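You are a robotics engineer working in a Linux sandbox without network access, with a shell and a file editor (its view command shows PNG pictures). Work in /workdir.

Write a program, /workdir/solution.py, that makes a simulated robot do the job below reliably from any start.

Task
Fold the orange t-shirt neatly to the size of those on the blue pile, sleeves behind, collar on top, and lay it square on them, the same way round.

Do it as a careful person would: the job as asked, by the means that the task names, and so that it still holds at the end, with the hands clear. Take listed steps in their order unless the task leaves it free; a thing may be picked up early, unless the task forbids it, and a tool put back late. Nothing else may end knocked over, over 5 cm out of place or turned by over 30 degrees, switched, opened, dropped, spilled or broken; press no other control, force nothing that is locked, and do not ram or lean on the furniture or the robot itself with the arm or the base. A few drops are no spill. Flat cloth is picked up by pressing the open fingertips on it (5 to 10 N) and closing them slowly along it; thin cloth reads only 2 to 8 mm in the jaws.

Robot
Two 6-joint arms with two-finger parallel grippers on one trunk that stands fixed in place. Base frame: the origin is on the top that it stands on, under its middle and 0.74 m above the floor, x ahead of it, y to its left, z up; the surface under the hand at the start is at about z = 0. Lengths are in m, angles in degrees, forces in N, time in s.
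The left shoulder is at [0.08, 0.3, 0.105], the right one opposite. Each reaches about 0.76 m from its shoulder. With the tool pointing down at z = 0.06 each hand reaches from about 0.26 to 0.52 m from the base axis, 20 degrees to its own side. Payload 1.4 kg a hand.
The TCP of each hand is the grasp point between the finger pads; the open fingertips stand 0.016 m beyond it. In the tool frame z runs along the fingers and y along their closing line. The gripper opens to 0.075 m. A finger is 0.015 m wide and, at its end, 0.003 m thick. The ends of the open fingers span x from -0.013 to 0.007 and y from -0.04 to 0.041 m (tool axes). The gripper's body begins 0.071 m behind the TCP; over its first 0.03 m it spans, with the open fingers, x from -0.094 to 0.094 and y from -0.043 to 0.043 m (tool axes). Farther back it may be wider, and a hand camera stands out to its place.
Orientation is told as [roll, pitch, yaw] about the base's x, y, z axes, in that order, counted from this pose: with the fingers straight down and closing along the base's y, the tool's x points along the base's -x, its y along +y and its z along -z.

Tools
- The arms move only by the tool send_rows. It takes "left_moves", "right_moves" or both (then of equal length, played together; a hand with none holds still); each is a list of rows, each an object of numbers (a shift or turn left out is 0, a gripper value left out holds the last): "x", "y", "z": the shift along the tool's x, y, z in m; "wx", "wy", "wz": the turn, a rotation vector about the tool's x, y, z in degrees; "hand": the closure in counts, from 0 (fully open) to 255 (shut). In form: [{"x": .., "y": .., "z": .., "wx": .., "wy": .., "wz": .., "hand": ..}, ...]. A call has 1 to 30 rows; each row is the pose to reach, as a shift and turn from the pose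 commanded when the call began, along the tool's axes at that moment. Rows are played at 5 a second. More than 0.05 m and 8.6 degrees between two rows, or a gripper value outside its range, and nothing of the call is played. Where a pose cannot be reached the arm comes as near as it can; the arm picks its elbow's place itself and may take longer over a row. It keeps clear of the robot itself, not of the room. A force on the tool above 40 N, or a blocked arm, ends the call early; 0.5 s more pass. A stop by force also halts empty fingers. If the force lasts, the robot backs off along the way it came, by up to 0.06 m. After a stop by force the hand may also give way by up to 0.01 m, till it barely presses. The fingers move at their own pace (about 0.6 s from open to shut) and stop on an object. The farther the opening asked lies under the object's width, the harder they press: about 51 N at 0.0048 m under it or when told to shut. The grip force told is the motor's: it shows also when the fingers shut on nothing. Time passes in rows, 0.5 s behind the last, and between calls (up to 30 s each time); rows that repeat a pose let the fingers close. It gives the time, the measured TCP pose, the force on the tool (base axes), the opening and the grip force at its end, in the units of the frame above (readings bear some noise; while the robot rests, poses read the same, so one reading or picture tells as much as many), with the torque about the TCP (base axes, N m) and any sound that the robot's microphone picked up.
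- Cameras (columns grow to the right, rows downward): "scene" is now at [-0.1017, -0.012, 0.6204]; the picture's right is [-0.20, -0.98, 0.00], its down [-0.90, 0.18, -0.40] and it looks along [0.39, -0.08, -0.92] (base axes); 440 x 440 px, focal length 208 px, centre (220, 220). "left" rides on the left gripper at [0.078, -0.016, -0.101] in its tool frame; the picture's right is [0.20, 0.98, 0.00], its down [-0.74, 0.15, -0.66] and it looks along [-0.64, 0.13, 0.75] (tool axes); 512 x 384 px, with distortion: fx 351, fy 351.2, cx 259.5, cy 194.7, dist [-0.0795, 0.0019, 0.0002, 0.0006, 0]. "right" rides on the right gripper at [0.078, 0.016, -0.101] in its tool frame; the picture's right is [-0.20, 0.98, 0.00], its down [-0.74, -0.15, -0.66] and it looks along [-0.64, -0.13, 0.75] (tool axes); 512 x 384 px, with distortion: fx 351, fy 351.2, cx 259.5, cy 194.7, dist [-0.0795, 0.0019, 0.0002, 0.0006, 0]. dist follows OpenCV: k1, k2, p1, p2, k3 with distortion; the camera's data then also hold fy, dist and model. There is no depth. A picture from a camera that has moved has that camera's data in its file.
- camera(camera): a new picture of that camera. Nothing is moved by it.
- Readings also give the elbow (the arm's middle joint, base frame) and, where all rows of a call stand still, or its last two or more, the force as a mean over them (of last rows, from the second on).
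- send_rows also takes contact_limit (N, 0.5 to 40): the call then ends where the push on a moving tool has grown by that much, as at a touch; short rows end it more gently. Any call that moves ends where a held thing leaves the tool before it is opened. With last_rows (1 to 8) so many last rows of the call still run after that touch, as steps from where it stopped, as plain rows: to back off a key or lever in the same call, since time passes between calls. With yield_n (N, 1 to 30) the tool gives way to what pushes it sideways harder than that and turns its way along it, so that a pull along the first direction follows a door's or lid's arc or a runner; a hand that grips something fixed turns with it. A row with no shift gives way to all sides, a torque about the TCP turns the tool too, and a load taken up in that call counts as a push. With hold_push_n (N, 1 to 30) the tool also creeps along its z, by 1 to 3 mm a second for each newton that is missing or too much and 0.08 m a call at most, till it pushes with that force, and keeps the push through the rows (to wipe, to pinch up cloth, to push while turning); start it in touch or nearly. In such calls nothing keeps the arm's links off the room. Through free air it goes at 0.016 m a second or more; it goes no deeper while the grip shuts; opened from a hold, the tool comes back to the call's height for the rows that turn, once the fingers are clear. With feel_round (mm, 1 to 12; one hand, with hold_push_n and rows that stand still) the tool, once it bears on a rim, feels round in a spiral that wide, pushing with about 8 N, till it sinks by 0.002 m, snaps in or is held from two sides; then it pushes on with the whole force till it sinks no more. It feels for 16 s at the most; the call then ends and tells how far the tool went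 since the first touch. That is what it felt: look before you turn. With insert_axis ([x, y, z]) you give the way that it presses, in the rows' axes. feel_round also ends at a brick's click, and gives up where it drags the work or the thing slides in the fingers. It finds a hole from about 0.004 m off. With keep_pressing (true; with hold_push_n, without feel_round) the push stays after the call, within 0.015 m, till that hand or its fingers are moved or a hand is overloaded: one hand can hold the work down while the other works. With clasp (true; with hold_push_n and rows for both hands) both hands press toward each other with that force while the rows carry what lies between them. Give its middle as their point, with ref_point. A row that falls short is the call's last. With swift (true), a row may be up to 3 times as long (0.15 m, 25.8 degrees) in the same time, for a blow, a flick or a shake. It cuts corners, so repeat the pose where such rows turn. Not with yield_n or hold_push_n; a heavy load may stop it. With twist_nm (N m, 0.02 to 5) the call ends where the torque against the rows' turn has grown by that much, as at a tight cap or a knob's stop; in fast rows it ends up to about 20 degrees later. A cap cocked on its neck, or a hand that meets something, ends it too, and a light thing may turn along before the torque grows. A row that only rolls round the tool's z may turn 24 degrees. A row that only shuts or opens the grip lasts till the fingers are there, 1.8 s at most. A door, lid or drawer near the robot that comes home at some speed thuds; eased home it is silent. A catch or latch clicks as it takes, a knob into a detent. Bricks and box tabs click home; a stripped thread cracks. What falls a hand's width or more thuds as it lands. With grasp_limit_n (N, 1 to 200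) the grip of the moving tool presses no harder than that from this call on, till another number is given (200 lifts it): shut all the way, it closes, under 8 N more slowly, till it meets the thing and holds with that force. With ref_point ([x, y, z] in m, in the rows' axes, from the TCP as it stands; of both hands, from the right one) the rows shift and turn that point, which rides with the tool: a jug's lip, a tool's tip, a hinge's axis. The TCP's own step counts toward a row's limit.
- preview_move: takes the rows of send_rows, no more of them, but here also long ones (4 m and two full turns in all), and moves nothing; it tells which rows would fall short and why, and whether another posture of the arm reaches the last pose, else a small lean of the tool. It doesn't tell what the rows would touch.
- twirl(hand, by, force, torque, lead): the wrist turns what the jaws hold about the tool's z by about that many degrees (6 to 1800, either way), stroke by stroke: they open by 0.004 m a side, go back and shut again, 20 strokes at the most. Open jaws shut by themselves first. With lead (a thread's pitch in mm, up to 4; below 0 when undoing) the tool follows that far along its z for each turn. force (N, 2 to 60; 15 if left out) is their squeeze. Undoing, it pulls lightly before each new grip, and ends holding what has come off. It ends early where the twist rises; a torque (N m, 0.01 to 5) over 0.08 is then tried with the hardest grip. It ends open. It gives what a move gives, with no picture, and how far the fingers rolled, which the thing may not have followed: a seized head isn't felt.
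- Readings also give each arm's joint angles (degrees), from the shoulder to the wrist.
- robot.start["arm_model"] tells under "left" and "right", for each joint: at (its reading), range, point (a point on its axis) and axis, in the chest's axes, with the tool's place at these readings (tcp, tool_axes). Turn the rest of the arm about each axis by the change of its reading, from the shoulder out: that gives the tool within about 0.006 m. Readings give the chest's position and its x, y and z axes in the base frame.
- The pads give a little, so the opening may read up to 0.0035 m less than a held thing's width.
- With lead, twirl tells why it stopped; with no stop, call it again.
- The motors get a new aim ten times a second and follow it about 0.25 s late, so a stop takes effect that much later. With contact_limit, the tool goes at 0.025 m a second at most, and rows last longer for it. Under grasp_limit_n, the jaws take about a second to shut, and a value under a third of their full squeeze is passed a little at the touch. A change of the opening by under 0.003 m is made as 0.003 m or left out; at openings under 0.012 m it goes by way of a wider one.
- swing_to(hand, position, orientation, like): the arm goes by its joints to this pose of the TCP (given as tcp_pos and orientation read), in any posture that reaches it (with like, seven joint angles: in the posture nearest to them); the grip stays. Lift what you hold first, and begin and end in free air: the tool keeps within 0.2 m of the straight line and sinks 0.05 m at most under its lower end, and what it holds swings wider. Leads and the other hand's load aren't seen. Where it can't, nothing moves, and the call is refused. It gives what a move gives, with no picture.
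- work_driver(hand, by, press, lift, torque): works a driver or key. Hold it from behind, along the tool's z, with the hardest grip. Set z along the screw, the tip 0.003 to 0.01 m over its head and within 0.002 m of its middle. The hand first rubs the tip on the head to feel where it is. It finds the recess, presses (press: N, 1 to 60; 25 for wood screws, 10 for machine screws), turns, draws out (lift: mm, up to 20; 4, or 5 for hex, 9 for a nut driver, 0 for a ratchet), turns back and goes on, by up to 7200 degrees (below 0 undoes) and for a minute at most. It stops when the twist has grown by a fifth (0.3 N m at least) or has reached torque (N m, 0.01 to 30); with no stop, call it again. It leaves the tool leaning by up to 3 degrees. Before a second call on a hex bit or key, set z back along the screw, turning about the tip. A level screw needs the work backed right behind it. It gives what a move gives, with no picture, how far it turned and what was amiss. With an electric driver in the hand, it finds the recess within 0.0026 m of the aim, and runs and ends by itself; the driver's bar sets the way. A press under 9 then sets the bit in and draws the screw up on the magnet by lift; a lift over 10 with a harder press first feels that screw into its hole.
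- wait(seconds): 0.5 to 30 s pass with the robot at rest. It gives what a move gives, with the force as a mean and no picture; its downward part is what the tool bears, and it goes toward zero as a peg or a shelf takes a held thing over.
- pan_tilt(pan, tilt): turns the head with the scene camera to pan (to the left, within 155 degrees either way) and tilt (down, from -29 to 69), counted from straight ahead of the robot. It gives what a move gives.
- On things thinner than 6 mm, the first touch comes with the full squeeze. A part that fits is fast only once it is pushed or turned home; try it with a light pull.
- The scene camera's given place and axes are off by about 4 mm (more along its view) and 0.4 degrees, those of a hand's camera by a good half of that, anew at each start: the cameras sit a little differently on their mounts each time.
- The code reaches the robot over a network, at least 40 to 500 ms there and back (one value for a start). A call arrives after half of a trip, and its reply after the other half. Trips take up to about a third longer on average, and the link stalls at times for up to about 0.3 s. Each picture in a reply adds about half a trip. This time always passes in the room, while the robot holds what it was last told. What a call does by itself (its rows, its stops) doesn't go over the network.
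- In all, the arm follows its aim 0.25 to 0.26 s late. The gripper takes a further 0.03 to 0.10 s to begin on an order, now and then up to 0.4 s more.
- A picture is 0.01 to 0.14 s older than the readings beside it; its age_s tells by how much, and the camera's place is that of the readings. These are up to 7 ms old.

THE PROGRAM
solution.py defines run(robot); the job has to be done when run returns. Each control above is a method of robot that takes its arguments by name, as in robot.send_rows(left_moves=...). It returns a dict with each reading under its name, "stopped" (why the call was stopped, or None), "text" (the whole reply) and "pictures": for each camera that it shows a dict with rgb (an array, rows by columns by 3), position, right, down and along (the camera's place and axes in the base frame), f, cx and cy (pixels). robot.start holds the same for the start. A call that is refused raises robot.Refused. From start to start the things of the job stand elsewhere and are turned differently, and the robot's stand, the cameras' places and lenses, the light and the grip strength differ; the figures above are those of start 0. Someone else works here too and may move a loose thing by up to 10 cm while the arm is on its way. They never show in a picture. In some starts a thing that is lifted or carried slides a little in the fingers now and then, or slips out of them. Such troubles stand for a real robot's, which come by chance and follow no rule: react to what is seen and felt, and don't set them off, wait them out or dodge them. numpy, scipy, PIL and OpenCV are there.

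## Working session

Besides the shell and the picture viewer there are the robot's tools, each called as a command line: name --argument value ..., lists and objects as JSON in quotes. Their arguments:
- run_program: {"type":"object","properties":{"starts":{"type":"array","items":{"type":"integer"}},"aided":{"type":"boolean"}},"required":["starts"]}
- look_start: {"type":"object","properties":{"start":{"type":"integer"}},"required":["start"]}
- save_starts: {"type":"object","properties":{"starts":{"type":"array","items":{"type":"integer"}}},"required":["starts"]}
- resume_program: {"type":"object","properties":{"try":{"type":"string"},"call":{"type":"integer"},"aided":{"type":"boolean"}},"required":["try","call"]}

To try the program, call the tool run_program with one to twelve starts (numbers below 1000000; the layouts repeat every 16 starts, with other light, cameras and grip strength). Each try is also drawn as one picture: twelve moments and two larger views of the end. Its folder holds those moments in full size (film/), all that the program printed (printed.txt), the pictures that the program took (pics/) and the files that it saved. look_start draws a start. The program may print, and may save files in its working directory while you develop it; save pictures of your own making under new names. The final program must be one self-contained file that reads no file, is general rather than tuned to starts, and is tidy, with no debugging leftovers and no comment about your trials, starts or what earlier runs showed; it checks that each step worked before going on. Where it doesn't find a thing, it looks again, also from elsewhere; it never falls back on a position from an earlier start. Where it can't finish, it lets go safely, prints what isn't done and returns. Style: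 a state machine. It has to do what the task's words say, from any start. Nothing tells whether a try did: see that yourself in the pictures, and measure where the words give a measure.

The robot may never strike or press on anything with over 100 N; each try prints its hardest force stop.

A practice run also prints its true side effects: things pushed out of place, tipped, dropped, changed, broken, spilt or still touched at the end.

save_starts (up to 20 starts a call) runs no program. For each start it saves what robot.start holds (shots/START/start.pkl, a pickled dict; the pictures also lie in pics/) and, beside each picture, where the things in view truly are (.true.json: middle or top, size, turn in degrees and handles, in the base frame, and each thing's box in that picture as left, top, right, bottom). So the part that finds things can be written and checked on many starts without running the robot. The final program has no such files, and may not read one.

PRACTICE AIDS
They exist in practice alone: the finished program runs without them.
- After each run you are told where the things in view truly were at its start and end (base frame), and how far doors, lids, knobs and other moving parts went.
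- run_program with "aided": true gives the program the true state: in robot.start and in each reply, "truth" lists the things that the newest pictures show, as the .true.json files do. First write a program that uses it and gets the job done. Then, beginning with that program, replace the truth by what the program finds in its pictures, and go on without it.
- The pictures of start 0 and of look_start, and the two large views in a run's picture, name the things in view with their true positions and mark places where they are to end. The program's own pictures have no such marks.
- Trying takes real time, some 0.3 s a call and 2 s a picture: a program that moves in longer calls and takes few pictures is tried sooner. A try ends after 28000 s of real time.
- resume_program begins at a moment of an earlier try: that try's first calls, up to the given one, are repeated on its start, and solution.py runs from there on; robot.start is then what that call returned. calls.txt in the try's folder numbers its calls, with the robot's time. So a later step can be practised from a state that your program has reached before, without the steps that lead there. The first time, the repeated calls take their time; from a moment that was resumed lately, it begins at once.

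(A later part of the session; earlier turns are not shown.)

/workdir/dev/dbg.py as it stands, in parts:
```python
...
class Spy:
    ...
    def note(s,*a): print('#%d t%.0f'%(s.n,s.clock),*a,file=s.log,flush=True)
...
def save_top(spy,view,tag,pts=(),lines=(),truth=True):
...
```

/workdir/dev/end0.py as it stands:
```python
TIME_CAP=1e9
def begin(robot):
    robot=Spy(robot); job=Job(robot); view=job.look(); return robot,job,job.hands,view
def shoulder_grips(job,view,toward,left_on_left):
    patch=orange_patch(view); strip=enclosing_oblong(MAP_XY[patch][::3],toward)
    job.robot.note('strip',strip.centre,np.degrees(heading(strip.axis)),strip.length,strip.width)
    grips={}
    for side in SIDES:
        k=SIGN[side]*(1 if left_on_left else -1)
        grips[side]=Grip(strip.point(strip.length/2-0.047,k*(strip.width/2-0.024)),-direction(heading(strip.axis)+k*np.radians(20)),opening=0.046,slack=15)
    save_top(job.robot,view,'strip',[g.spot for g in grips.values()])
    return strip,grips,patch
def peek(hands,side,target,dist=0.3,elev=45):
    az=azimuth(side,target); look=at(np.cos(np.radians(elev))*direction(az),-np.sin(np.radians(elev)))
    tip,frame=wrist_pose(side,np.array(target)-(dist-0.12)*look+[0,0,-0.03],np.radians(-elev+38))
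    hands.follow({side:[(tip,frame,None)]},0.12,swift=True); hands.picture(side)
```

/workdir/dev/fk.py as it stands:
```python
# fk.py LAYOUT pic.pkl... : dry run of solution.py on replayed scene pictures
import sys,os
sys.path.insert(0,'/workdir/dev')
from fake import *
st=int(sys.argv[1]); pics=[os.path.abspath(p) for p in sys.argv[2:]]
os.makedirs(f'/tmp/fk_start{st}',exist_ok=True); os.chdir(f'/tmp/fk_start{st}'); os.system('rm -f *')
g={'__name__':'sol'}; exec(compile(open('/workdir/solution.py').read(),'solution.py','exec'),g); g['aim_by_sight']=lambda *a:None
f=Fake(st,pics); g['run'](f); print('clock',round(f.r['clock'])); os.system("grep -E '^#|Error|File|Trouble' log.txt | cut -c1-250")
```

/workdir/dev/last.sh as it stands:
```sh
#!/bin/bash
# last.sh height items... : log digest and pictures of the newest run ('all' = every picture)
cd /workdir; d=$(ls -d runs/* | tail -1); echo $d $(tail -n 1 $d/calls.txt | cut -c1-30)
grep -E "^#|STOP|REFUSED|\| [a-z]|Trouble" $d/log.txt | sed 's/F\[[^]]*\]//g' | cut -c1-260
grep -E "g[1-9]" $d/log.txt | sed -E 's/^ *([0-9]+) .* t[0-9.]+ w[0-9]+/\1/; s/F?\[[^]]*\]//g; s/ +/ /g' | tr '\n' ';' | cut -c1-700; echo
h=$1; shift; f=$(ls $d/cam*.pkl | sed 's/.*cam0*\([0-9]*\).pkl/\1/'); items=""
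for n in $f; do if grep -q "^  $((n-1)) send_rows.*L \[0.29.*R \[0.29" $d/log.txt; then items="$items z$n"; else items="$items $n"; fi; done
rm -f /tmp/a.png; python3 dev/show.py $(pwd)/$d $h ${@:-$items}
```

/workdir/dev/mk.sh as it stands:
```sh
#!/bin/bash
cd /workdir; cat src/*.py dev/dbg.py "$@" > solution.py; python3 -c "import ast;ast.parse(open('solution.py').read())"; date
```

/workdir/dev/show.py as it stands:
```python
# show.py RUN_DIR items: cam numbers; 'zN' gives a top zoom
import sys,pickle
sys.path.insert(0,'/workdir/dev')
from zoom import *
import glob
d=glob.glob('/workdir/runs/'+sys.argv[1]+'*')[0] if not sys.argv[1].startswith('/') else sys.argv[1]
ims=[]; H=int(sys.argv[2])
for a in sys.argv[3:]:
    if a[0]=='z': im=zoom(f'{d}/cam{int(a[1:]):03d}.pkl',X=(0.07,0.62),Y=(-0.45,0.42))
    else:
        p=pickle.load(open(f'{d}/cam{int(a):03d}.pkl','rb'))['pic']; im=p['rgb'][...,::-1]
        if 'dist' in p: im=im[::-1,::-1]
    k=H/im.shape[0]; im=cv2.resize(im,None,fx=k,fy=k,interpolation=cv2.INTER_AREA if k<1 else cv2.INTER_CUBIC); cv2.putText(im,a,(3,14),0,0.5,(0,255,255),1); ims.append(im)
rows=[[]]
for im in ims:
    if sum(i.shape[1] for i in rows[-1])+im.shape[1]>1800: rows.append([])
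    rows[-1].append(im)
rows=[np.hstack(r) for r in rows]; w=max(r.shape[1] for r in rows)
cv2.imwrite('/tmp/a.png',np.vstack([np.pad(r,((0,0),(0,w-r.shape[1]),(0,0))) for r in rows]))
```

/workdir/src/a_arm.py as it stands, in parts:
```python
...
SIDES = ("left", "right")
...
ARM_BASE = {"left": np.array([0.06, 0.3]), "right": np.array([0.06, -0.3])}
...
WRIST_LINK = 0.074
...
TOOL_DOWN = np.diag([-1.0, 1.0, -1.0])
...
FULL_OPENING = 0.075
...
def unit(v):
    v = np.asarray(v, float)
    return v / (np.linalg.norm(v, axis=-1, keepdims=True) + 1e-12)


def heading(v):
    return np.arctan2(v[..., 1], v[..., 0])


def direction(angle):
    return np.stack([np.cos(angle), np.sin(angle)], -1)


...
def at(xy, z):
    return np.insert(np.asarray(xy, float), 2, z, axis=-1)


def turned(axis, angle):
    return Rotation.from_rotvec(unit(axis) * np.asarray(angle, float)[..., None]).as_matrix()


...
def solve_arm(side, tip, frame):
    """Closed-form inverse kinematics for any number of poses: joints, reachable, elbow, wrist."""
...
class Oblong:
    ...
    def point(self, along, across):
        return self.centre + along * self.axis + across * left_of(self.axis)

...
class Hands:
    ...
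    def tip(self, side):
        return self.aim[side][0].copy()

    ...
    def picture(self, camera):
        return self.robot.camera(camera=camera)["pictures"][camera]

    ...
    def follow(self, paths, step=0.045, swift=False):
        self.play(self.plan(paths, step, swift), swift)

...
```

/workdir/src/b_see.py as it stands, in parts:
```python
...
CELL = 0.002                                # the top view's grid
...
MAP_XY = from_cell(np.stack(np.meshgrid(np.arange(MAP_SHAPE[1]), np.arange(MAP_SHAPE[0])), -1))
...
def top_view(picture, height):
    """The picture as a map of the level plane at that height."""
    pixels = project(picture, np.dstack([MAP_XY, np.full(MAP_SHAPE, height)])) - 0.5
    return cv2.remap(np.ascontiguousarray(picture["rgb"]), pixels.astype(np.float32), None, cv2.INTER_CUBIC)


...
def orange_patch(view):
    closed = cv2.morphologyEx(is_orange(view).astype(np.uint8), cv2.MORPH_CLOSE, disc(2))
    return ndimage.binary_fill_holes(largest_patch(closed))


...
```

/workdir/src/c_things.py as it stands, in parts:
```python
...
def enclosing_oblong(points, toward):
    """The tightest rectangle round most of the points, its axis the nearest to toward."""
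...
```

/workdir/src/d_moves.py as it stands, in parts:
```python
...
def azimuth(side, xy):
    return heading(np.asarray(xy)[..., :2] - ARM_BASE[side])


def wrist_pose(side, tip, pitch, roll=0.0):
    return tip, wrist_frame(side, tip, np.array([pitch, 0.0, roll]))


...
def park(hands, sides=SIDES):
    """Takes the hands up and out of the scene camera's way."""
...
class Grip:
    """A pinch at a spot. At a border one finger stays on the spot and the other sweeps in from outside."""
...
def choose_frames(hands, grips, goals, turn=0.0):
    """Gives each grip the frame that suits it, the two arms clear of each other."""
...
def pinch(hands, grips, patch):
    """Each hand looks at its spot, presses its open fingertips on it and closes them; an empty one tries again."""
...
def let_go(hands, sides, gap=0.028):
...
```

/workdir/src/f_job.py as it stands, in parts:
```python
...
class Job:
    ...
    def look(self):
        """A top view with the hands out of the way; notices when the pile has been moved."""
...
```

```bash
cd /workdir && for d in runs/0[3-6][0-9]_start11; do for e in dev/exp*.py; do if [ -f $d/solution.py ] && tail -n $(wc -l < $e) $d/solution.py | cmp -s - $e; then echo -n "$(basename $d)=$(basename $e .py) "; fi; done; done; echo; for i in 21 22 23 24 25 26 30 31 32; do echo "## exp$i"; sed '/except Exception/,$d' dev/exp$i.py | cut -c1-220| grep -v "rect_of\|robot.note\|try:\|resync"; done
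```

```text
035_start11=exp9 038_start11=exp10 039_start11=exp11 040_start11=exp12 042_start11=exp13 045_start11=exp14 046_start11=exp15 048_start11=exp16 049_start11=exp17 050_start11=exp18 052_start11=exp19 053_start11=exp20 054_start11=exp21 055_start11=exp22 056_start11=exp23 059_start11=exp24 060_start11=exp26 061_start11=exp27 062_start11=exp28 063_start11=exp29 064_start11=exp30 065_start11=exp31 066_start11=exp32 
## exp21
def run(robot):
        e=A([-1.,0])
        H.follow({s:[(H.tip(s)+at(e*q,z),None,o) for q,z,o in ((0,0,0.),(0,0,0.035),(0,0,0.035),(0.012,0.004,0.035),(0.025,0.015,0.035),(0.035,0.05,0.035),(0.035,0.08,0.035))] for s in SIDES})
        robot.camera(camera='scene')
        park(H); look(H); peek(H,'right',A([0.3,0.0,0.02]),dist=0.3,elev=40)
## exp22
def run(robot):
        v=look(H,0.006)
        top=c+a*L/2; sg={'left':1,'right':-1}
        P={s:top-a*0.06+l*sg[s]*0.07 for s in SIDES}
        F=choose2(H,{s:(P[s]+a*0.012,-a) for s in SIDES},slack=20,lean=np.radians(5))
        real=pinch6(H,{s:(P[s],-a,F[s]) for s in SIDES},orange_patch(v),0.005,op=0.05,z=-0.005)
        H.follow({s:[(at(real[s]+a*d,z),None,None) for d,z in ((0,0.06),(-0.03,0.17),(-0.1,0.3))] for s in SIDES},step=0.035)
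        def go(pts,**k): H.follow({s:[(A([x,-0.06+sg[s]*0.074,z]),turned([0,-1,0],np.radians(p))@F[s],None) for x,z,p in pts] for s in SIDES},**k)
        go([(0.3,0.43,30),(0.27,0.43,30),(0.27,0.43,30)],step=0.035)
        robot.camera(camera='scene');robot.camera(camera='left')
        go([(0.28,0.395,30),(0.31,0.37,30),(0.38,0.29,20),(0.48,0.2,20)],step=0.035)
        robot.camera(camera='scene')
        go([(0.42,0.17,10),(0.32,0.08,0),(0.28,0.025,0)],step=0.035)
        let_go(H,SIDES,0.025)
        park(H); look(H); peek(H,'left',A([0.38,-0.06,0.02]),dist=0.3,elev=35)
## exp23
def run(robot):
        v=look(H,0.008)
        l=-left_of(a); sg={'left':1,'right':-1}; off=W/2-0.025
        held={s:c+a*(L/2-0.055)+l*sg[s]*off for s in SIDES}
        F=choose2(H,{s:(held[s]+a*0.03,-a) for s in SIDES},slack=10,lean=np.radians(10))
        real=pinch6(H,{s:(held[s],-a,F[s]) for s in SIDES},orange_patch(v),0.008,op=0.072,z=-0.004,cams=True)
        T=A([0.44,0.]); e=A([-1.,0]); D=0.19
        def go(pts): H.follow({s:[(at(T+e*q+A([0,1.])*sg[s]*(off+0.004)+real[s]-held[s],z-0.042),F[s],None) for q,z in pts] for s in SIDES},step=0.03)
        H.follow({s:[(at(real[s]-a*0.02,0.1),None,None),(at(real[s]-a*0.08,D+0.02),None,None)] for s in SIDES},step=0.03)
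        go([(-0.0,D+0.08),(-0.0,D+0.08)]); robot.camera(camera="scene")
        go([(0.0,D+0.055),(0.05,D+0.03),(0.5*D+0.03,0.5*D+0.07),(D-0.01,0.085),(D,0.06)])
        for s in SIDES: robot.camera(camera=s)
        let_go(H,SIDES,0.035)
        park(H); look(H); peek(H,'right',A([0.33,0.0,0.02]),dist=0.3,elev=40)
## exp24
def run(robot):
        v=look(H,0.006); fk='fk' in os.getcwd()
        l=left_of(a); sg={'left':1,'right':-1}; off=W/2-0.02
        held={s:c-a*(L/2-0.024)+l*sg[s]*off for s in SIDES}
        F=choose2(H,{s:(held[s]-a*0.02,a) for s in SIDES},slack=20,lean=np.radians(5))
        real=pinch6(H,{s:(held[s],a,F[s]) for s in SIDES},orange_patch(v),0.004,op=0.042,z=-0.004)
        H.follow({s:[(at(real[s]+d,z),None,None) for d,z in ((0,0.06),(A([0,0.02]),0.16),(A([0.0,0.05]),0.26))] for s in SIDES},step=0.035)
        v=look(H,0.006)
        neck=A(robot.tee()['neck'])[:2] if not fk else A([0.42,-0.1])
        spot={s:neck+a*(0.012-0.02-0.03)+l*sg[s]*(off+0.002) for s in SIDES}
        F=choose2(H,{s:(spot[s]+a*0.02,-a) for s in SIDES},slack=10,lean=np.radians(3),keep=True)
        # keep the jaws' sense
        H.follow({s:[(at(spot[s]+a*d,z),f,None) for d,z,f in ((-0.14,0.16,None),(-0.04,0.08,F[s]),(0,0.04,F[s]))] for s in SIDES},step=0.035)
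        for s in SIDES: robot.camera(camera=s)
        look(H)
## exp25
def run(robot):
    T=Table(); T.room={s:1. for s in SIDES}
    H=Hands(robot,T); rng=np.random.default_rng(START+100); out=[]
    for s in SIDES: H.swing(s,*PARK[s])
    t0=time.time()
    while time.time()-t0<300 and len(out)<700:
        n=400
        c=np.c_[rng.uniform(0.13,0.55,n),rng.uniform(-0.3,0.3,n),rng.choice([0.,0.,0.05,0.1,0.25,0.4],n)]
        b=np.pi/2+rng.uniform(-1.7,1.7,n)*rng.choice([0.3,1],n); u=np.c_[np.cos(b),np.sin(b),0*b]; d=rng.uniform(0.09,0.3,n)[:,None]
        P={};F={};ok=np.ones(n,bool)
        for s,k in zip(SIDES,(1,-1)):
            P[s]=c+k*u*d/2; ang=np.radians(np.c_[rng.uniform(-115,-10,n),rng.uniform(-60,60,n),rng.uniform(-110,110,n)])
            F[s]=wrist_frame(s,P[s],ang); ok&=T.usable(s,P[s],F[s])
        room=room_between(*(arm_balls(s,P[s],F[s]) for s in SIDES)); ok&=(room>-0.03)&(room<0.055)
        for i in np.flatnonzero(ok)[:20]:
            m=SIDES[rng.integers(2)]; o=other(m); away=unit(A([rng.uniform(-0.6,0.2),1 if m=='left' else -1,rng.uniform(0,0.4)]))
            p1=P[m][i]+away*0.1
            if not T.usable(m,p1,F[m][i]) or room_between(arm_balls(m,p1,F[m][i]),arm_balls(o,P[o][i],F[o][i]))<0.06: continue
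            paths={m:[PARK[m],(p1,F[m][i]),(P[m][i],F[m][i])],o:[(P[o][i],F[o][i])]*3}
## exp26
def run(robot):
        a=unit([0.937,-0.349]); l=left_of(a); sg={'left':1,'right':-1}; op=0.052; z=-0.004
        F={s:H.aim[s][1] for s in SIDES}; p={s:H.tip(s)[:2]+l*sg[s]*0.004 for s in SIDES}
        def P(s,o,zz): y=F[s][:,1]*np.sign(F[s][:2,1]@a); return at(p[s],zz)+y*o/2
        H.follow({s:[(P(s,o,zz),None,o) for o,zz in ((0,0.028),(0,0.02),(0.02,0.02),(0.036,0.021),(op,0.022),(op,0.022))] for s in SIDES})
        for s in SIDES: robot.camera(camera=s)
        H.follow({s:[(P(s,op,zz),None,op) for zz in (0.014,0.005,z,z)] for s in SIDES})
        os_=[o for o in np.arange(op-0.009,0.004,-0.009)]+[0.]
        H.follow({s:[(P(s,o,z),None,o) for o in os_]+[(P(s,0.,z+dz),None,0.) for dz in (0.0015,0.003,0.01,0.03)] for s in SIDES})
        for s in SIDES: robot.camera(camera=s)
        T=A([0.44,-0.03]); e=A([-1.,0]); D=0.185; off=np.linalg.norm(p['left']-p['right'])/2+0.003; R=turned([0,0,1],0.35)
        def go(pts): H.follow({s:[(at(T+e*q+A([0,1.])*sg[s]*off,z-0.042),R@F[s],None) for q,z in pts] for s in SIDES},step=0.03)
        H.follow({s:[(at(p[s]-a*0.02,0.1),None,None),(at(p[s]-a*0.08,D+0.02),None,None)] for s in SIDES},step=0.03)
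        go([(-0.0,D+0.08),(-0.0,D+0.08)]); robot.camera(camera="scene")
        go([(0.0,D+0.055),(0.05,D+0.03),(0.5*D+0.03,0.5*D+0.07),(D-0.01,0.085),(D,0.06)])
        for s in SIDES: robot.camera(camera=s)
        H.follow({s:[(H.tip(s)+at(e*q,z),None,o) for q,z,o in ((0,0,0.),(0,0,0.03),(0,0,0.03),(0.012,0.004,0.03),(0.025,0.015,0.03),(0.035,0.05,0.03),(0.035,0.08,0.03))] for s in SIDES})
        park(H); look(H); peek(H,'right',A([0.33,-0.03,0.02]),dist=0.3,elev=40)
## exp30
def run(robot):
        sg={'left':1,'right':-1}; off=0.08; F={s:H.aim[s][1] for s in SIDES}
        def go(pts,**k): H.follow({s:[(A([x,y+sg[s]*off,z]),F[s],None) for x,y,z in pts] for s in SIDES},**k)
        go([(0.38,-0.12,0.17),(0.29,-0.15,0.31)],step=0.04)
        y=-0.15
        for z in (0.335,0.35,0.365,0.38):
            go([(0.29,y,z)],step=0.04); robot.camera(camera='scene')
            y=-0.15 if y>-0.1 else 0.02
            go([(0.29,y,z)],step=0.04); robot.camera(camera='scene')
        go([(0.33,y,0.35),(0.42,y,0.28)],step=0.04); robot.camera(camera='scene')
## exp31
def run(robot):
        pile=H.table.pile; e=-pile.axis; O=pile.point(pile.length/2,0); l=left_of(e); sg={'left':1,'right':-1}; off=0.078
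        F={s:H.aim[s][1] for s in SIDES}
        def go0(pts,**k): H.follow({s:[(A([x,y+sg[s]*off,z]),F[s],None) for x,y,z in pts] for s in SIDES},**k)
        G={s:turned([0,0,1],heading(e)+0.1-np.radians(15)*sg[s])@F[s] for s in SIDES}
        def go(pts,**k): H.follow({s:[(at(O+e*q+l*(t+sg[s]*off),z),G[s],None) for q,t,z in pts] for s in SIDES},**k)
        go0([(0.38,-0.12,0.17),(0.29,-0.14,0.31),(0.29,-0.14,0.345)],step=0.04)
        go([(0.04,-0.22,0.355)],step=0.035); robot.camera(camera='scene')
        go([(0.06,-0.15,0.36),(0.075,-0.08,0.375)],step=0.03); robot.camera(camera='scene')
        go([(0.085,-0.03,0.39),(0.09,0.0,0.40)],step=0.03); robot.camera(camera='scene')
        go([(0.09,0.04,0.405),(0.095,-0.025,0.405),(0.10,0.012,0.405),(0.105,0.0,0.405)],step=0.03); robot.camera(camera='scene')
        go([(0.2,0.0,0.31)],step=0.03); robot.camera(camera='scene')
## exp32
LEANS=np.radians(np.stack(np.meshgrid(np.arange(-140,-19,5),np.arange(-60,61,5),[0]),-1).reshape(-1,3))
def leaning(T,s,tip,inward):
    tips=np.broadcast_to(tip,LEANS.shape); F=wrist_frame(s,tips,LEANS)
    lean=np.arctan2(F[:,:2,2]@inward,-F[:,2,2])
    ok=T.usable(s,tips,F)&(lean>np.radians(15))
    cost=np.where(ok,np.arccos(-F[:,2,2])+2*np.maximum(0,np.radians(25)-lean),np.inf)
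    return cost.min(),F[cost.argmin()]
def run(robot):
        p=H.table.pile; goal=A([0.56,0.07]); turn=np.radians(53); H.table.pile=None
        best=None
        for k in range(4):
            ts=np.linspace(0,1,5); P={}; tot=0
            for s,g in zip(SIDES,(1,-1)):
                half=(p.length if k%2==0 else p.width)/2; P[s]=[]
                for t in ts:
                    n=g*direction(heading(p.axis)+k*np.pi/2+turn*t); c=p.centre+(goal-p.centre)*t
                    co,F=leaning(H.table,s,at(c+n*half,0.012),-n); tot+=co; P[s].append((c+n*half,n,F))
            if best is None or tot<best[0]: best=(tot,P)
        P=best[1]; z=0.012
        H.follow({s:[(at(P[s][0][0]+P[s][0][1]*0.045,0.12),P[s][0][2],0.)] for s in SIDES},step=0.1,swift=True)
        H.follow({s:[(at(P[s][0][0]+P[s][0][1]*d,zz),None,None) for d,zz in ((0.04,0.03),(0.035,z),(0.01,z),(-0.012,z),(-0.012,z))] for s in SIDES})
        robot.camera(camera='left');robot.camera(camera='right')
        H.follow({s:[(at(q-n*0.012,z),F,None) for q,n,F in P[s][1:]] for s in SIDES},step=0.025)
        robot.camera(camera='scene')
        H.follow({s:[(at(P[s][-1][0]+P[s][-1][1]*d,zz),None,None) for d,zz in ((0.035,z),(0.05,0.13))] for s in SIDES})
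        park(H); look(H)
```

```bash
cd /workdir && python3 - <<'E'
import glob,pickle,cv2,numpy as np
rows=[]
for r in ('048','049','053','056','060'):
    fs=sorted(glob.glob(f'runs/{r}_start11/cam*.pkl'))[-7:]
    ims=[]
    for f in fs:
        p=pickle.load(open(f,'rb'))['pic']; im=p['rgb'][...,::-1]
        if 'dist' in p: im=cv2.resize(im[::-1,::-1][:,40:-40],(256,228),interpolation=cv2.INTER_AREA)
        else: im=cv2.resize(im[60:330,70:370],(256,228),interpolation=cv2.INTER_AREA)
        im=np.ascontiguousarray(im); cv2.putText(im,r+' '+f[-7:-4],(3,14),0,0.5,(0,255,255),1); ims.append(im)
    ims+=[ims[0]*0]*(7-len(ims)); rows.append(np.hstack(ims))
cv2.imwrite('/tmp/a.png',np.vstack(rows))
E
```

```text
(no output)
```

View /tmp/a.png

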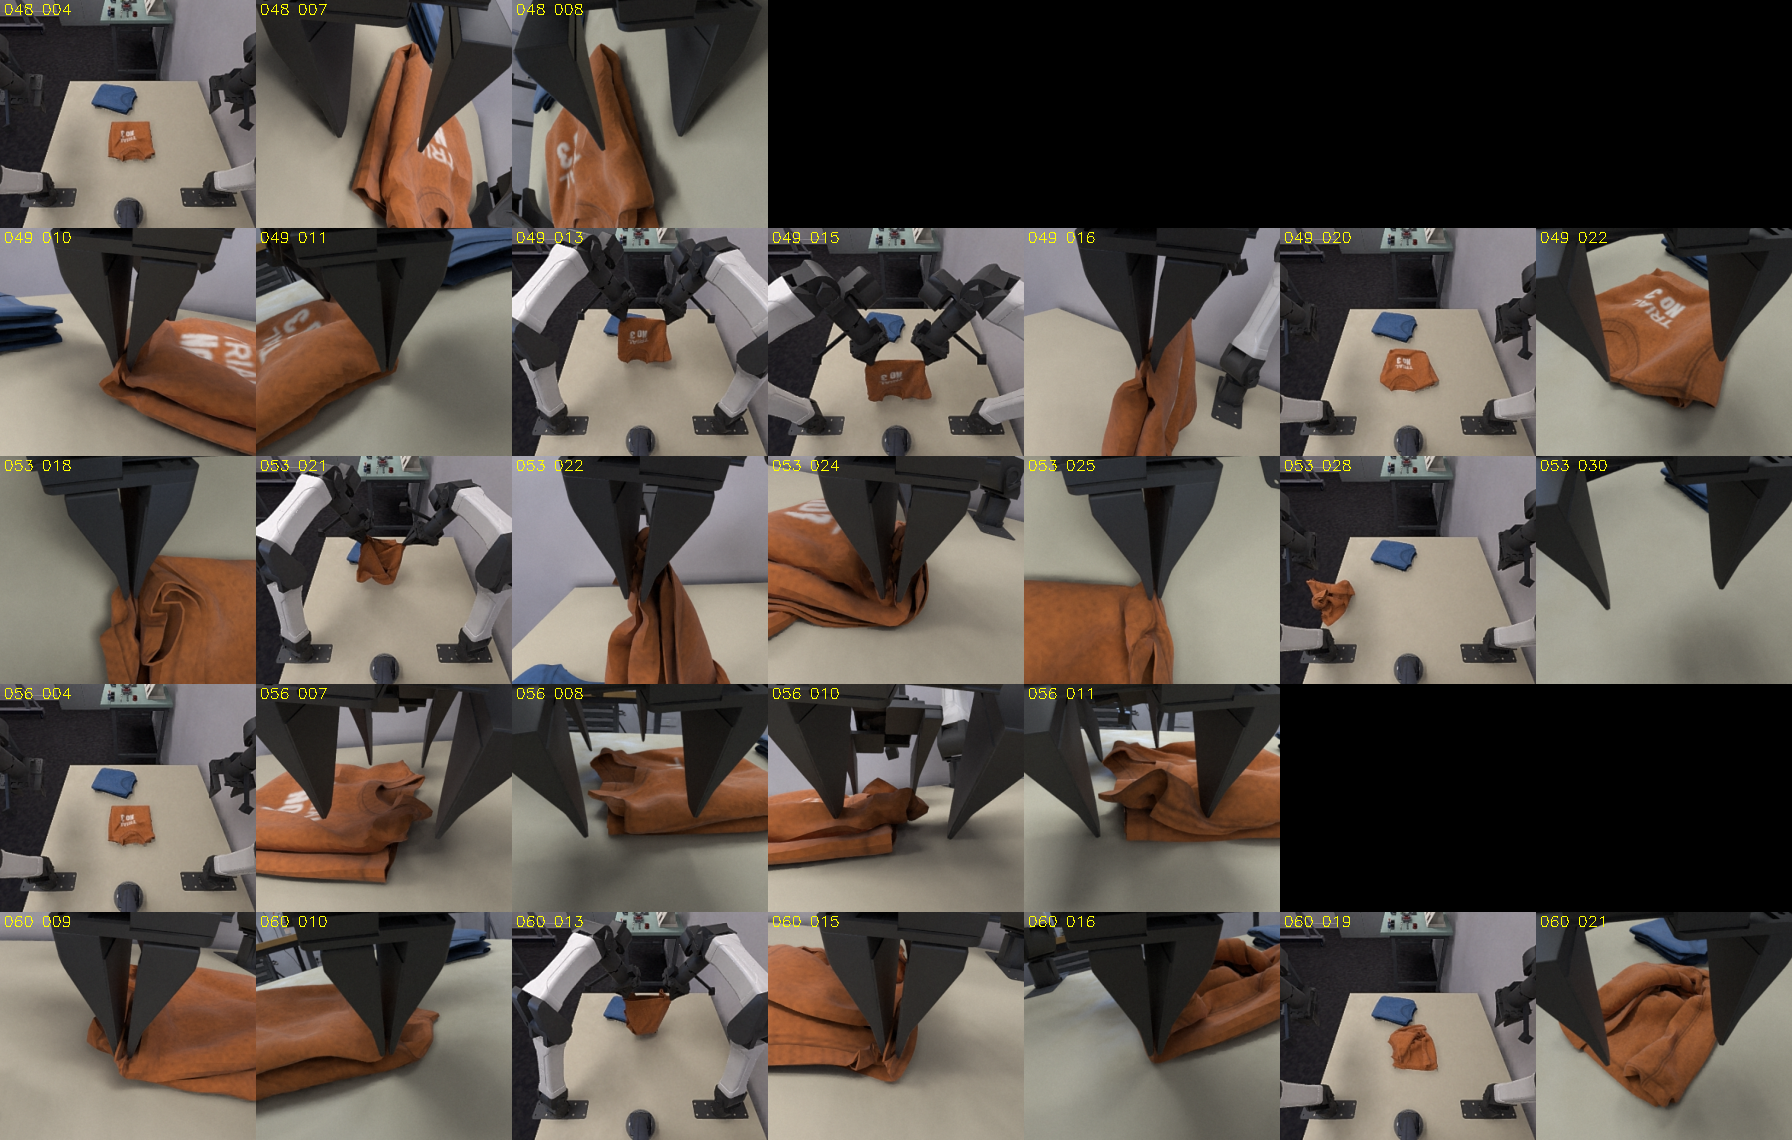

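```bash
cd /workdir && cat >> dev/end0.py <<'E'
def rigid(hands,sides):
    """returns path maker: moves the held points as one body; pose = (middle, z, turn)"""
    tips={s:hands.tip(s)[:2] for s in sides}; mid=np.mean(list(tips.values()),0); F={s:hands.aim[s][1] for s in sides}
    def paths(poses,spread=0.003):
        return {s:[(at(m+(turned([0,0,1],t)@at((tips[s]-mid)+spread*unit(tips[s]-mid),0))[:2],z),turned([0,0,1],t)@F[s],None) for m,z,t in poses] for s in sides}
    return mid,paths
def comb(hands,sides,way):
    hands.follow({s:[(hands.tip(s)+at(way*q,z),None,o) for q,z,o in ((0,0,0.),(0,0,0.025),(0,0,0.025),(0.012,0.002,0.025),(0.025,0.012,0.025),(0.035,0.05,0.025),(0.035,0.08,0.025))] for s in sides})
def packet_of(job,toward,h=0.012):
    job.look(); view=top_view(job.picture,h); patch=orange_patch(view); p=enclosing_oblong(MAP_XY[patch][::3],toward)
    job.robot.note('packet',p.centre.round(3),np.degrees(heading(p.axis)).round(),'%.3f x %.3f fill %.2f'%(p.length,p.width,patch.sum()*CELL**2/p.length/p.width))
    save_top(job.robot,view,'packet',[],[[p.point(a*p.length/2,b*p.width/2) for a,b in ((1,1),(1,-1),(-1,-1),(-1,1),(1,1))]])
    return p,patch
E
cat > dev/e2.py <<'E'
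def run(robot):
    robot,job,hands,view=begin(robot)
    try:
        strip,grips,patch=shoulder_grips(job,view,[-0.4,-1],False); a=strip.axis
        choose_frames(hands,grips,{s:g.spot-0.25*a for s,g in grips.items()})
        pinch(hands,grips,patch)
        m,paths=rigid(hands,SIDES); hem=m-0.255*a
        hands.follow(paths([(m,0.06,0),(m,0.24,0)]),0.035); hands.picture('scene')
        hands.follow(paths([(hem+q*a,h,0) for q,h in ((0.21,0.218),(0.14,0.163),(0.04,0.068),(0.012,0.022))]),0.03)
        comb(hands,SIDES,-a)
        packet_of(job,a)
        peek(hands,'right',at(hem+0.1*a,0.02),0.3,40); park(hands)
    except Exception as e:
        robot.note('EXC',traceback.format_exc()); print('EXC',e)
E
dev/mk.sh dev/end0.py dev/e2.py; python3 dev/fk.py 1 runs/068_start33/cam106.pkl
```

```text
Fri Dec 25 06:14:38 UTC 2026
#4 t1 pile [ 0.406 -0.184] 172.0 0.210850682485964 0.18409595596101308 0.5720000000000001 {'left': np.float64(0.5), 'right': np.float64(0.366)} {'left': np.float64(0.49), 'right': np.float64(0.45599999999999996)}
#4 t1 strip [0.26975991 0.19403305] -117.3014094863518 0.42880546696590804 0.19802275397938537
#7 t6 touch {'left': ([-0.0, 0.0, 0.0], -0.3), 'right': ([-0.0, -0.0, -0.0], 1.1)}
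#8 t8 held {'left': 0.003, 'right': 0.003}
#14 t19 packet [0.266 0.192] -117.0 0.425 x 0.196 fill 1.00
clock 22
```

resume_program --try "068_start33" --call 106 --aided true

```text
start 33: the program ran to its end; ended at 215 s after 19 calls; force stops 0; side effects: none; picture: runs/070_start33/film.png
truly, at the start (base frame, m): orange t-shirt middle [0.357, 0.169, 0.028], its own corners (two of the hem, then the upper outer ends) [[0.418, 0.147, 0.002], [0.396, 0.236, 0.002], [0.367, 0.265, 0.001], [0.395, 0.084, 0.001]], the middle of its top edge [0.258, 0.197, 0.002], 20% lying open; folded blue t-shirt middle [0.404, -0.183, 0.031], turned 81.0 degrees; folded blue t-shirt middle [0.394, -0.181, 0.01], turned 78.0 degrees
truly, at the end (base frame, m): orange t-shirt middle [0.288, 0.21, 0.012], its own corners (two of the hem, then the upper outer ends) [[0.256, 0.269, 0.008], [0.334, 0.234, 0.011], [0.264, 0.232, 0.005], [0.333, 0.261, 0.007]], the middle of its top edge [0.356, 0.331, 0.002], 33% lying open; folded blue t-shirt middle [0.404, -0.183, 0.031], turned 81.0 degrees; folded blue t-shirt middle [0.394, -0.181, 0.01], turned 78.0 degrees
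```

```bash
cd /workdir && dev/last.sh 420 4 7 8 12 z16 18
```

```text
runs/070_start33 125 215.0 s send_rows
#4 t187 pile [ 0.406 -0.183] 172.0 0.21165576299884667 0.18311857449387237 0.5720000000000001 {'left': np.float64(0.5), 'right': np.float64(0.366)} {'left': np.float64(0.49), 'right': np.float64(0.45599999999999996)}
#4 t187 strip [0.2698175  0.19377333] -117.3014094863518 0.4292088991088909 0.1979975629361722
#7 t195 shift left [0.006 0.024] fit 0.94 lag [ 0.0012  0.0021 -0.0012] tilt 4
#8 t195 shift right [-0.006 -0.006] fit 0.98 lag [-0.0012 -0.0004 -0.0025] tilt 20
#9 t197 touch {'left': ([0.0024, 0.0023, -0.0089], 8.7), 'right': ([-0.0015, -0.0011, -0.0118], 5.4)}
#10 t200 held {'left': 0.004, 'right': 0.0038}
#16 t211 packet [0.29  0.222] -113.0 0.242 x 0.211 fill 0.95
10 L w0.0040 g32 R w0.0038 g50 n=12;11 L w0.0040 g33 R w0.0038 g50 n=8;13 L w0.0040 g32 R w0.0038 g50 n=15;
```

View /tmp/a.png

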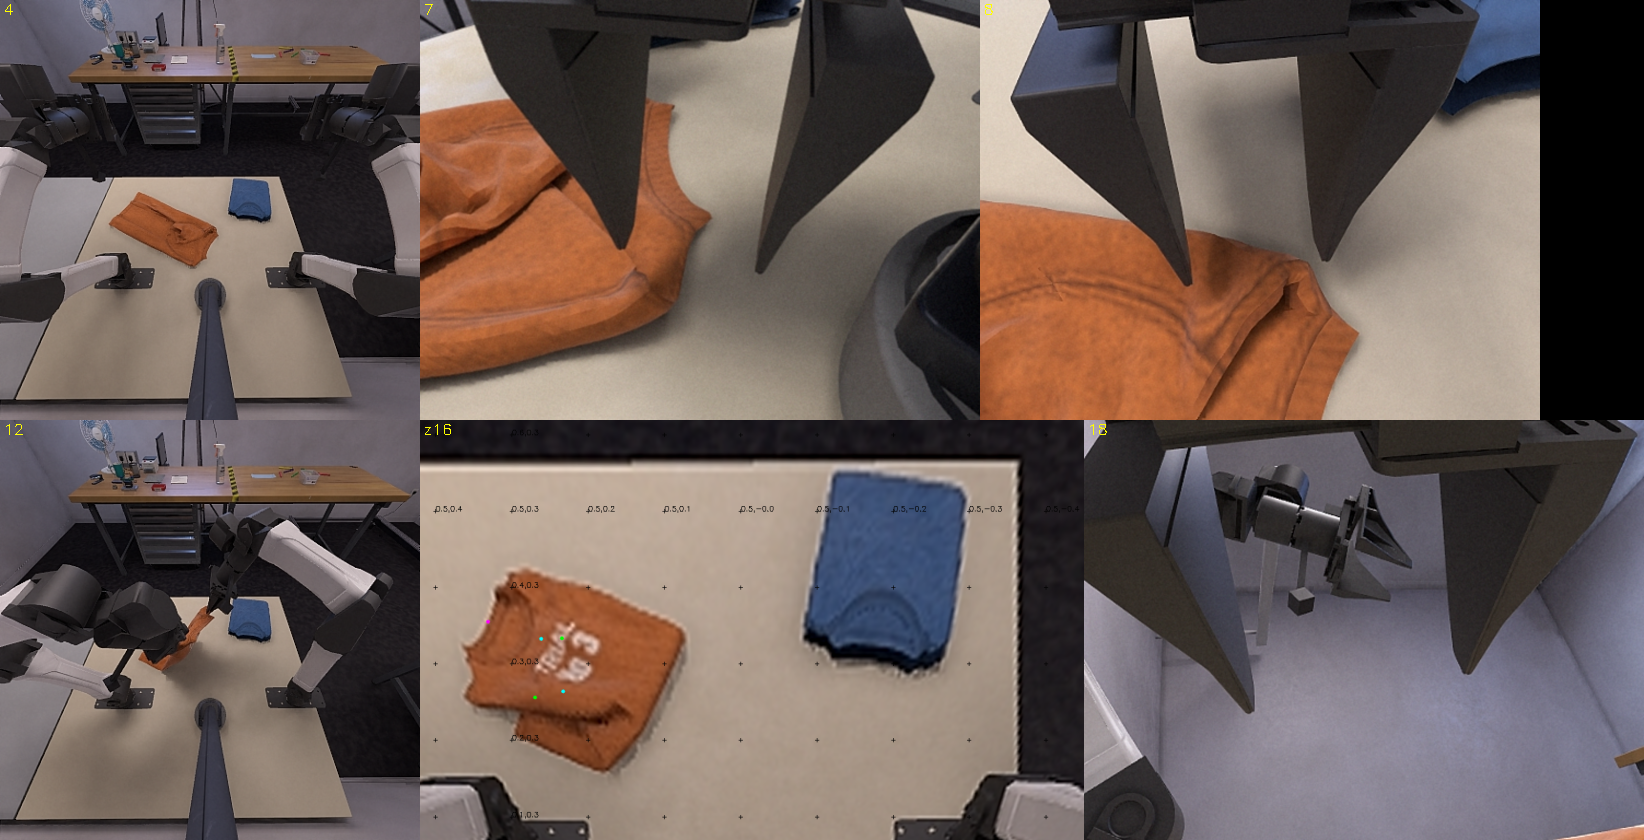

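```bash
cd /workdir && cat > dev/t_cal.py <<'E'
import sys,glob,re,pickle,numpy as np
exec(open('/workdir/src/a_arm.py').read())
from collections import defaultdict
st=pickle.load(open('/workdir/shots/0/start.pkl','rb'))
def pose(r,s):
    F=Rotation.from_euler("xyz",r[s+"_orientation"],degrees=True).as_matrix()@TOOL_DOWN; return np.array(r[s+'_tcp_pos']),F
MOUNT={}
for s in SIDES:
    p,F=pose(st,s); c=st['pictures'][s]; C=np.c_[c['right'],c['down'],c['along']]; MOUNT[s]=(F.T@(c['position']-p),F.T@C)
def axes(side,tip,F):
    j,_,elbow,wrist=solve_arm(side,tip,F); sw=j[0]; ah=np.array([np.cos(sw),np.sin(sw),0]); ac=np.array([-np.sin(sw),np.cos(sw),0])
    pitch=np.pi/2-j[1:4].sum(); link=ah*np.cos(pitch)+np.array([0,0,np.sin(pitch)])
    base=at(ARM_BASE[side],0.)
    return [(base,np.array([0,0,1.])),(base+ah*0.02+[0,0,0.105],ac),(elbow,ac),(wrist-WRIST_LINK*link,ac),(wrist,np.cross(link,ac)),(tip,F[:,2])],j
def rows(run):
    out=defaultdict(list); last={}
    for l in open(run+'/log.txt'):
        m=re.match(r'\s+(\d+) camera .* (left|right)( |$)',l)
        if m: last[m[2]]=int(m[1])
        m=re.search(r'shift (left|right) \[ *(\S+) +(\S+) *\] fit (\S+)',l)
        if m and float(m[4])>0.8:
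            s=m[1]; c=pickle.load(open(f'{run}/cam{last[s]:03d}.pkl','rb'))['pic']; C=np.c_[c['right'],c['down'],c['along']]
            F=C@MOUNT[s][1].T; u,_,vt=np.linalg.svd(F); F=u@vt; tip=c['position']-F@MOUNT[s][0]+0.016*F[:,2]
            if tip[2]>0.05: continue
            p=at(tip[:2],0.006); ray=p-c['position']; ax,j=axes(s,tip,F)
            J=np.array([np.cross(a,p-o) for o,a in ax]).T
            P=-np.eye(3)[:2]+np.outer(ray[:2]/ray[2],[0,0,1])
            com=tip-0.11*F[:,2]; tau=np.array([np.cross(com-o,[0,0,-1])@a for o,a in ax])
            out[s].append((P@J,np.array([float(m[2]),float(m[3])]),tau,P@F,P@np.array([np.cross(F[:,k],p-c['position']) for k in range(3)]).T,j))
    return out
if __name__=='__main__':
    data=[rows(r) for r in sorted(glob.glob('/workdir/runs/06[78]_*'))]
    pickle.dump(data,open('/tmp/cal.pkl','wb'))
    for name,sig in (('offsets',np.radians([1,1,1,2,2,2])),('big',np.radians([2,2,2,3,3,3]))):
        raw=[];res=[]
        for d in data:
            for s,R in d.items():
                if len(R)<4: continue
                A=[np.c_[r[0]*sig,np.eye(2)*0.003] for r in R]; y=[r[1] for r in R]
                for i in range(len(R)):
                    Ai=np.vstack(A[:i]+A[i+1:]); yi=np.concatenate(y[:i]+y[i+1:]); x=np.linalg.solve(Ai.T@Ai+0.003**2*np.eye(8),Ai.T@yi)
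                    raw.append(y[i]); res.append(y[i]-A[i]@x)
        n=lambda v:np.percentile(np.linalg.norm(v,axis=1),[50,80,95]).round(4)
        print(name,len(raw),'raw',n(raw),'loo',n(res))
E
python3 dev/t_cal.py
```

```text
offsets 316 raw [0.0089 0.0146 0.0236] loo [0.0057 0.0102 0.0186]
big 316 raw [0.0089 0.0146 0.0236] loo [0.006  0.011  0.0197]
```

```bash
cd /workdir && cat > /tmp/c2.py <<'E'
import pickle,numpy as np
data=pickle.load(open('/tmp/cal.pkl','rb'))
groups=[(s,R) for d in data for s,R in d.items() if len(R)>=4]
def design(r,s,common):
    A,y,tau,PF,PR,j=r
    c={'none':np.zeros((2,1)),'sag':A*tau,'sag+lash':np.c_[A*tau,A*np.tanh(tau/0.01)*0.1],'all':np.c_[A*tau,A*np.tanh(tau/0.01)*0.1,PF*0.1,PR*0.1,np.eye(2)*0.1]}[common]
    return c
n=lambda v:np.percentile(np.linalg.norm(v,axis=1),[50,80,95]).round(4)
for common in ('none','sag','sag+lash','all'):
  for own in ('off','off+lash'):
    sig=np.radians([1,1,1,2,2,2])
    Ks=[];Cs=[];ys=[]
    for s,R in groups:
        B=np.vstack([np.c_[r[0]*sig,np.eye(2)*0.003,r[4]*np.radians(0.3),(r[0]*np.tanh(r[2]/0.01)*np.radians(1) if own!='off' else np.zeros((2,0)))] for r in R])
        Ks.append(B@B.T+0.003**2*np.eye(len(B))); Cs.append(np.vstack([design(r,s,common) for r in R])); ys.append(np.concatenate([r[1] for r in R]))
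    H=sum(C.T@np.linalg.solve(K,C) for K,C in zip(Ks,Cs)); g=sum(C.T@np.linalg.solve(K,y) for K,C,y in zip(Ks,Cs,ys))
    w=np.linalg.solve(H+np.eye(len(H))/0.3**2,g); res=[]
    for K,C,y in zip(Ks,Cs,ys):
        e=y-C@w; Ki=np.linalg.inv(K); a=Ki@e
        for i in range(0,len(y),2): res.append(np.linalg.solve(Ki[i:i+2,i:i+2],a[i:i+2]))
    print(common,own,n(res),w.round(2) if own=='off' else '')
E
python3 /tmp/c2.py
```

```text
none off [0.0057 0.0103 0.0186] [0.]
none off+lash [0.0062 0.0107 0.0192] 
sag off [0.0057 0.0106 0.0181] [ 0.    0.01  0.03  0.06  0.05 -0.  ]
sag off+lash [0.0063 0.0108 0.0195] 
sag+lash off [0.0057 0.0105 0.0182] [ 0.   -0.01  0.02  0.09  0.2  -0.    0.    0.12 -0.01  0.   -0.05 -0.  ]
sag+lash off+lash [0.0064 0.0108 0.0197] 
all off [0.0055 0.0093 0.018 ] [ 0.    0.09  0.03  0.2   0.71 -0.    0.   -0.58  0.06 -0.01 -0.06 -0.
  0.02 -0.05  0.05 -0.32  0.23 -0.1  -0.09  0.01]
all off+lash [0.0057 0.0098 0.0188] 
```

```bash
cd /workdir && python3 - <<'E'
p='dev/end0.py'; s=open(p).read()
a=s.index('def peek'); b=s.index('def rigid')
s=s[:a]+'''def peek(hands,side,target,dist=0.3,elev=45,shoot=True):
    az=azimuth(side,target); look=at(np.cos(np.radians(elev))*direction(az),-np.sin(np.radians(elev)))
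    tip,frame=wrist_pose(side,np.array(target)-(dist-0.14)*look+[0,0,0.04],np.radians(-elev-35))
    hands.follow({side:[(tip,frame,FULL_OPENING)]},0.12,swift=True)
    if shoot: hands.picture(side)
'''+s[b:]
open(p,'w').write(s)
E
cat > dev/e3.py <<'E'
def run(robot):
    robot,job,hands,view=begin(robot)
    try:
        pile=job.table.pile; e=-pile.axis; O=pile.point(pile.length/2,0); te=heading(e)
        p,patch=packet_of(job,[-0.4,-1]); a=p.axis; th=heading(a)
        grips={'right':Grip(p.point(p.length/2-0.04,0),-a,opening=0.055,slack=10)}
        choose_frames(hands,grips,{'right':O+0.2*e},te-th)
        pinch(hands,grips,patch)
        peek(hands,'left',np.array([0.36,-0.12,0.03]),0.45,30,False)
        m,paths=rigid(hands,['right']); A=O+0.065*e; t1=np.radians(-50); d=direction(t1)
        def go(pts): hands.follow(paths([(q,z,t-th) for q,z,t in pts]),0.03); hands.picture('left'); hands.picture('scene')
        go([(m,0.04,th),(A-0.27*d,0.04,(th+t1)/2),(A-0.17*d,0.09,t1)])
        go([(A-0.02*d,0.095,t1)])
        go([(A+0.04*d,0.075,t1),(A+0.135*d,0.07,t1)])
        go([(A+0.135*direction(t),0.07,t) for t in np.linspace(t1,te,4)[1:]]+[(A+0.135*e,0.06,te)])
        let_go(hands,['right'])
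        packet_of(job,e,0.055)
    except Exception as e:
        robot.note('EXC',traceback.format_exc()); print('EXC',e)
E
dev/mk.sh dev/end0.py dev/e3.py; python3 dev/fk.py 1 runs/070_start33/cam016.pkl
```

```text
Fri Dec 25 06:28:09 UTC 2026
#4 t1 pile [ 0.406 -0.183] 171.0 0.2103851909560696 0.1840056372745666 0.5720000000000001 {'left': np.float64(0.5), 'right': np.float64(0.366)} {'left': np.float64(0.49), 'right': np.float64(0.45599999999999996)}
#5 t1 packet [0.29  0.222] -113.0 0.242 x 0.211 fill 0.95
#8 t6 touch {'right': ([0.0, 0.0, -0.0], 1.1)}
#9 t8 held {'right': 0.003}
#9 t8 EXC Traceback (most recent call last):
  File "solution.py", line 1272, in run
  File "solution.py", line 1249, in peek
  File "solution.py", line 315, in follow
  File "solution.py", line 273, in plan
    raise Trouble("the arms would come too near each other")
sol.Trouble: the arms would come too near each other
EXC the arms would come too near each other
clock 8
```

```bash
cd /workdir && python3 - <<'E'
p='dev/e3.py'; s=open(p).read()
s=s.replace("        peek(hands,'left',np.array([0.36,-0.12,0.03]),0.45,30,False)\n","")
s=s.replace("        go([(A-0.02*d,0.095,t1)])","        peek(hands,'left',np.array([0.38,-0.12,0.03]),0.42,30)\n        go([(A-0.02*d,0.095,t1)])")
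s=s.replace("hands.picture('left'); hands.picture('scene')","hands.picture('left' if pts[0][1]>0.05 else 'scene')")
open(p,'w').write(s)
E
dev/mk.sh dev/end0.py dev/e3.py; python3 dev/fk.py 1 runs/070_start33/cam016.pkl | tail -5
```

```text
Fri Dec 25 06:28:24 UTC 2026
#5 t1 packet [0.29  0.222] -113.0 0.242 x 0.211 fill 0.95
#8 t6 touch {'right': ([0.0, 0.0, -0.0], 1.1)}
#9 t8 held {'right': 0.003}
#22 t22 packet [0.265 0.207] -25.0 0.196 x 0.225 fill 0.95
clock 22
```

resume_program --try "070_start33" --call 125 --aided true

```text
start 33: the program ran to its end; ended at 245 s after 23 calls; force stops 0; side effects: none; picture: runs/071_start33/film.png
truly, at the start (base frame, m): orange t-shirt middle [0.357, 0.169, 0.028], its own corners (two of the hem, then the upper outer ends) [[0.418, 0.147, 0.002], [0.396, 0.236, 0.002], [0.367, 0.265, 0.001], [0.395, 0.084, 0.001]], the middle of its top edge [0.258, 0.197, 0.002], 20% lying open; folded blue t-shirt middle [0.404, -0.183, 0.031], turned 81.0 degrees; folded blue t-shirt middle [0.394, -0.181, 0.01], turned 78.0 degrees
truly, at the end (base frame, m): orange t-shirt middle [0.432, -0.174, 0.052], its own corners (two of the hem, then the upper outer ends) [[0.37, -0.207, 0.051], [0.402, -0.133, 0.051], [0.403, -0.199, 0.046], [0.374, -0.13, 0.048]], the middle of its top edge [0.31, -0.106, 0.043], 33% lying open; folded blue t-shirt middle [0.405, -0.185, 0.031], turned 81.0 degrees; folded blue t-shirt middle [0.394, -0.181, 0.01], turned 78.0 degrees
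```

```bash
cd /workdir && dev/last.sh 400 8 12 14 16 18 20 z23
```

```text
runs/071_start33 148 245.3 s camera
#4 t218 pile [ 0.406 -0.183] 171.0 0.21129675998560205 0.18333026226488192 0.5720000000000001 {'left': np.float64(0.5), 'right': np.float64(0.366)} {'left': np.float64(0.49), 'right': np.float64(0.45599999999999996)}
#5 t218 packet [0.292 0.222] -116.0 0.242 x 0.211 fill 0.95
#8 t226 shift right [ 0.008 -0.01 ] fit 0.91 lag [ 0.0022 -0.0019 -0.0009] tilt 4
#9 t228 touch {'right': ([0.0013, -0.0019, -0.0105], 6.4)}
#10 t230 held {'right': 0.0046}
#23 t245 packet [ 0.424 -0.174] -18.0 0.271 x 0.199 fill 0.96
10 R w0.0046 g37 n=10;11 R w0.0044 g36 n=11;15 R w0.0044 g36 n=6;17 R w0.0044 g36 n=7;19 R w0.0044 g37 n=8;
```

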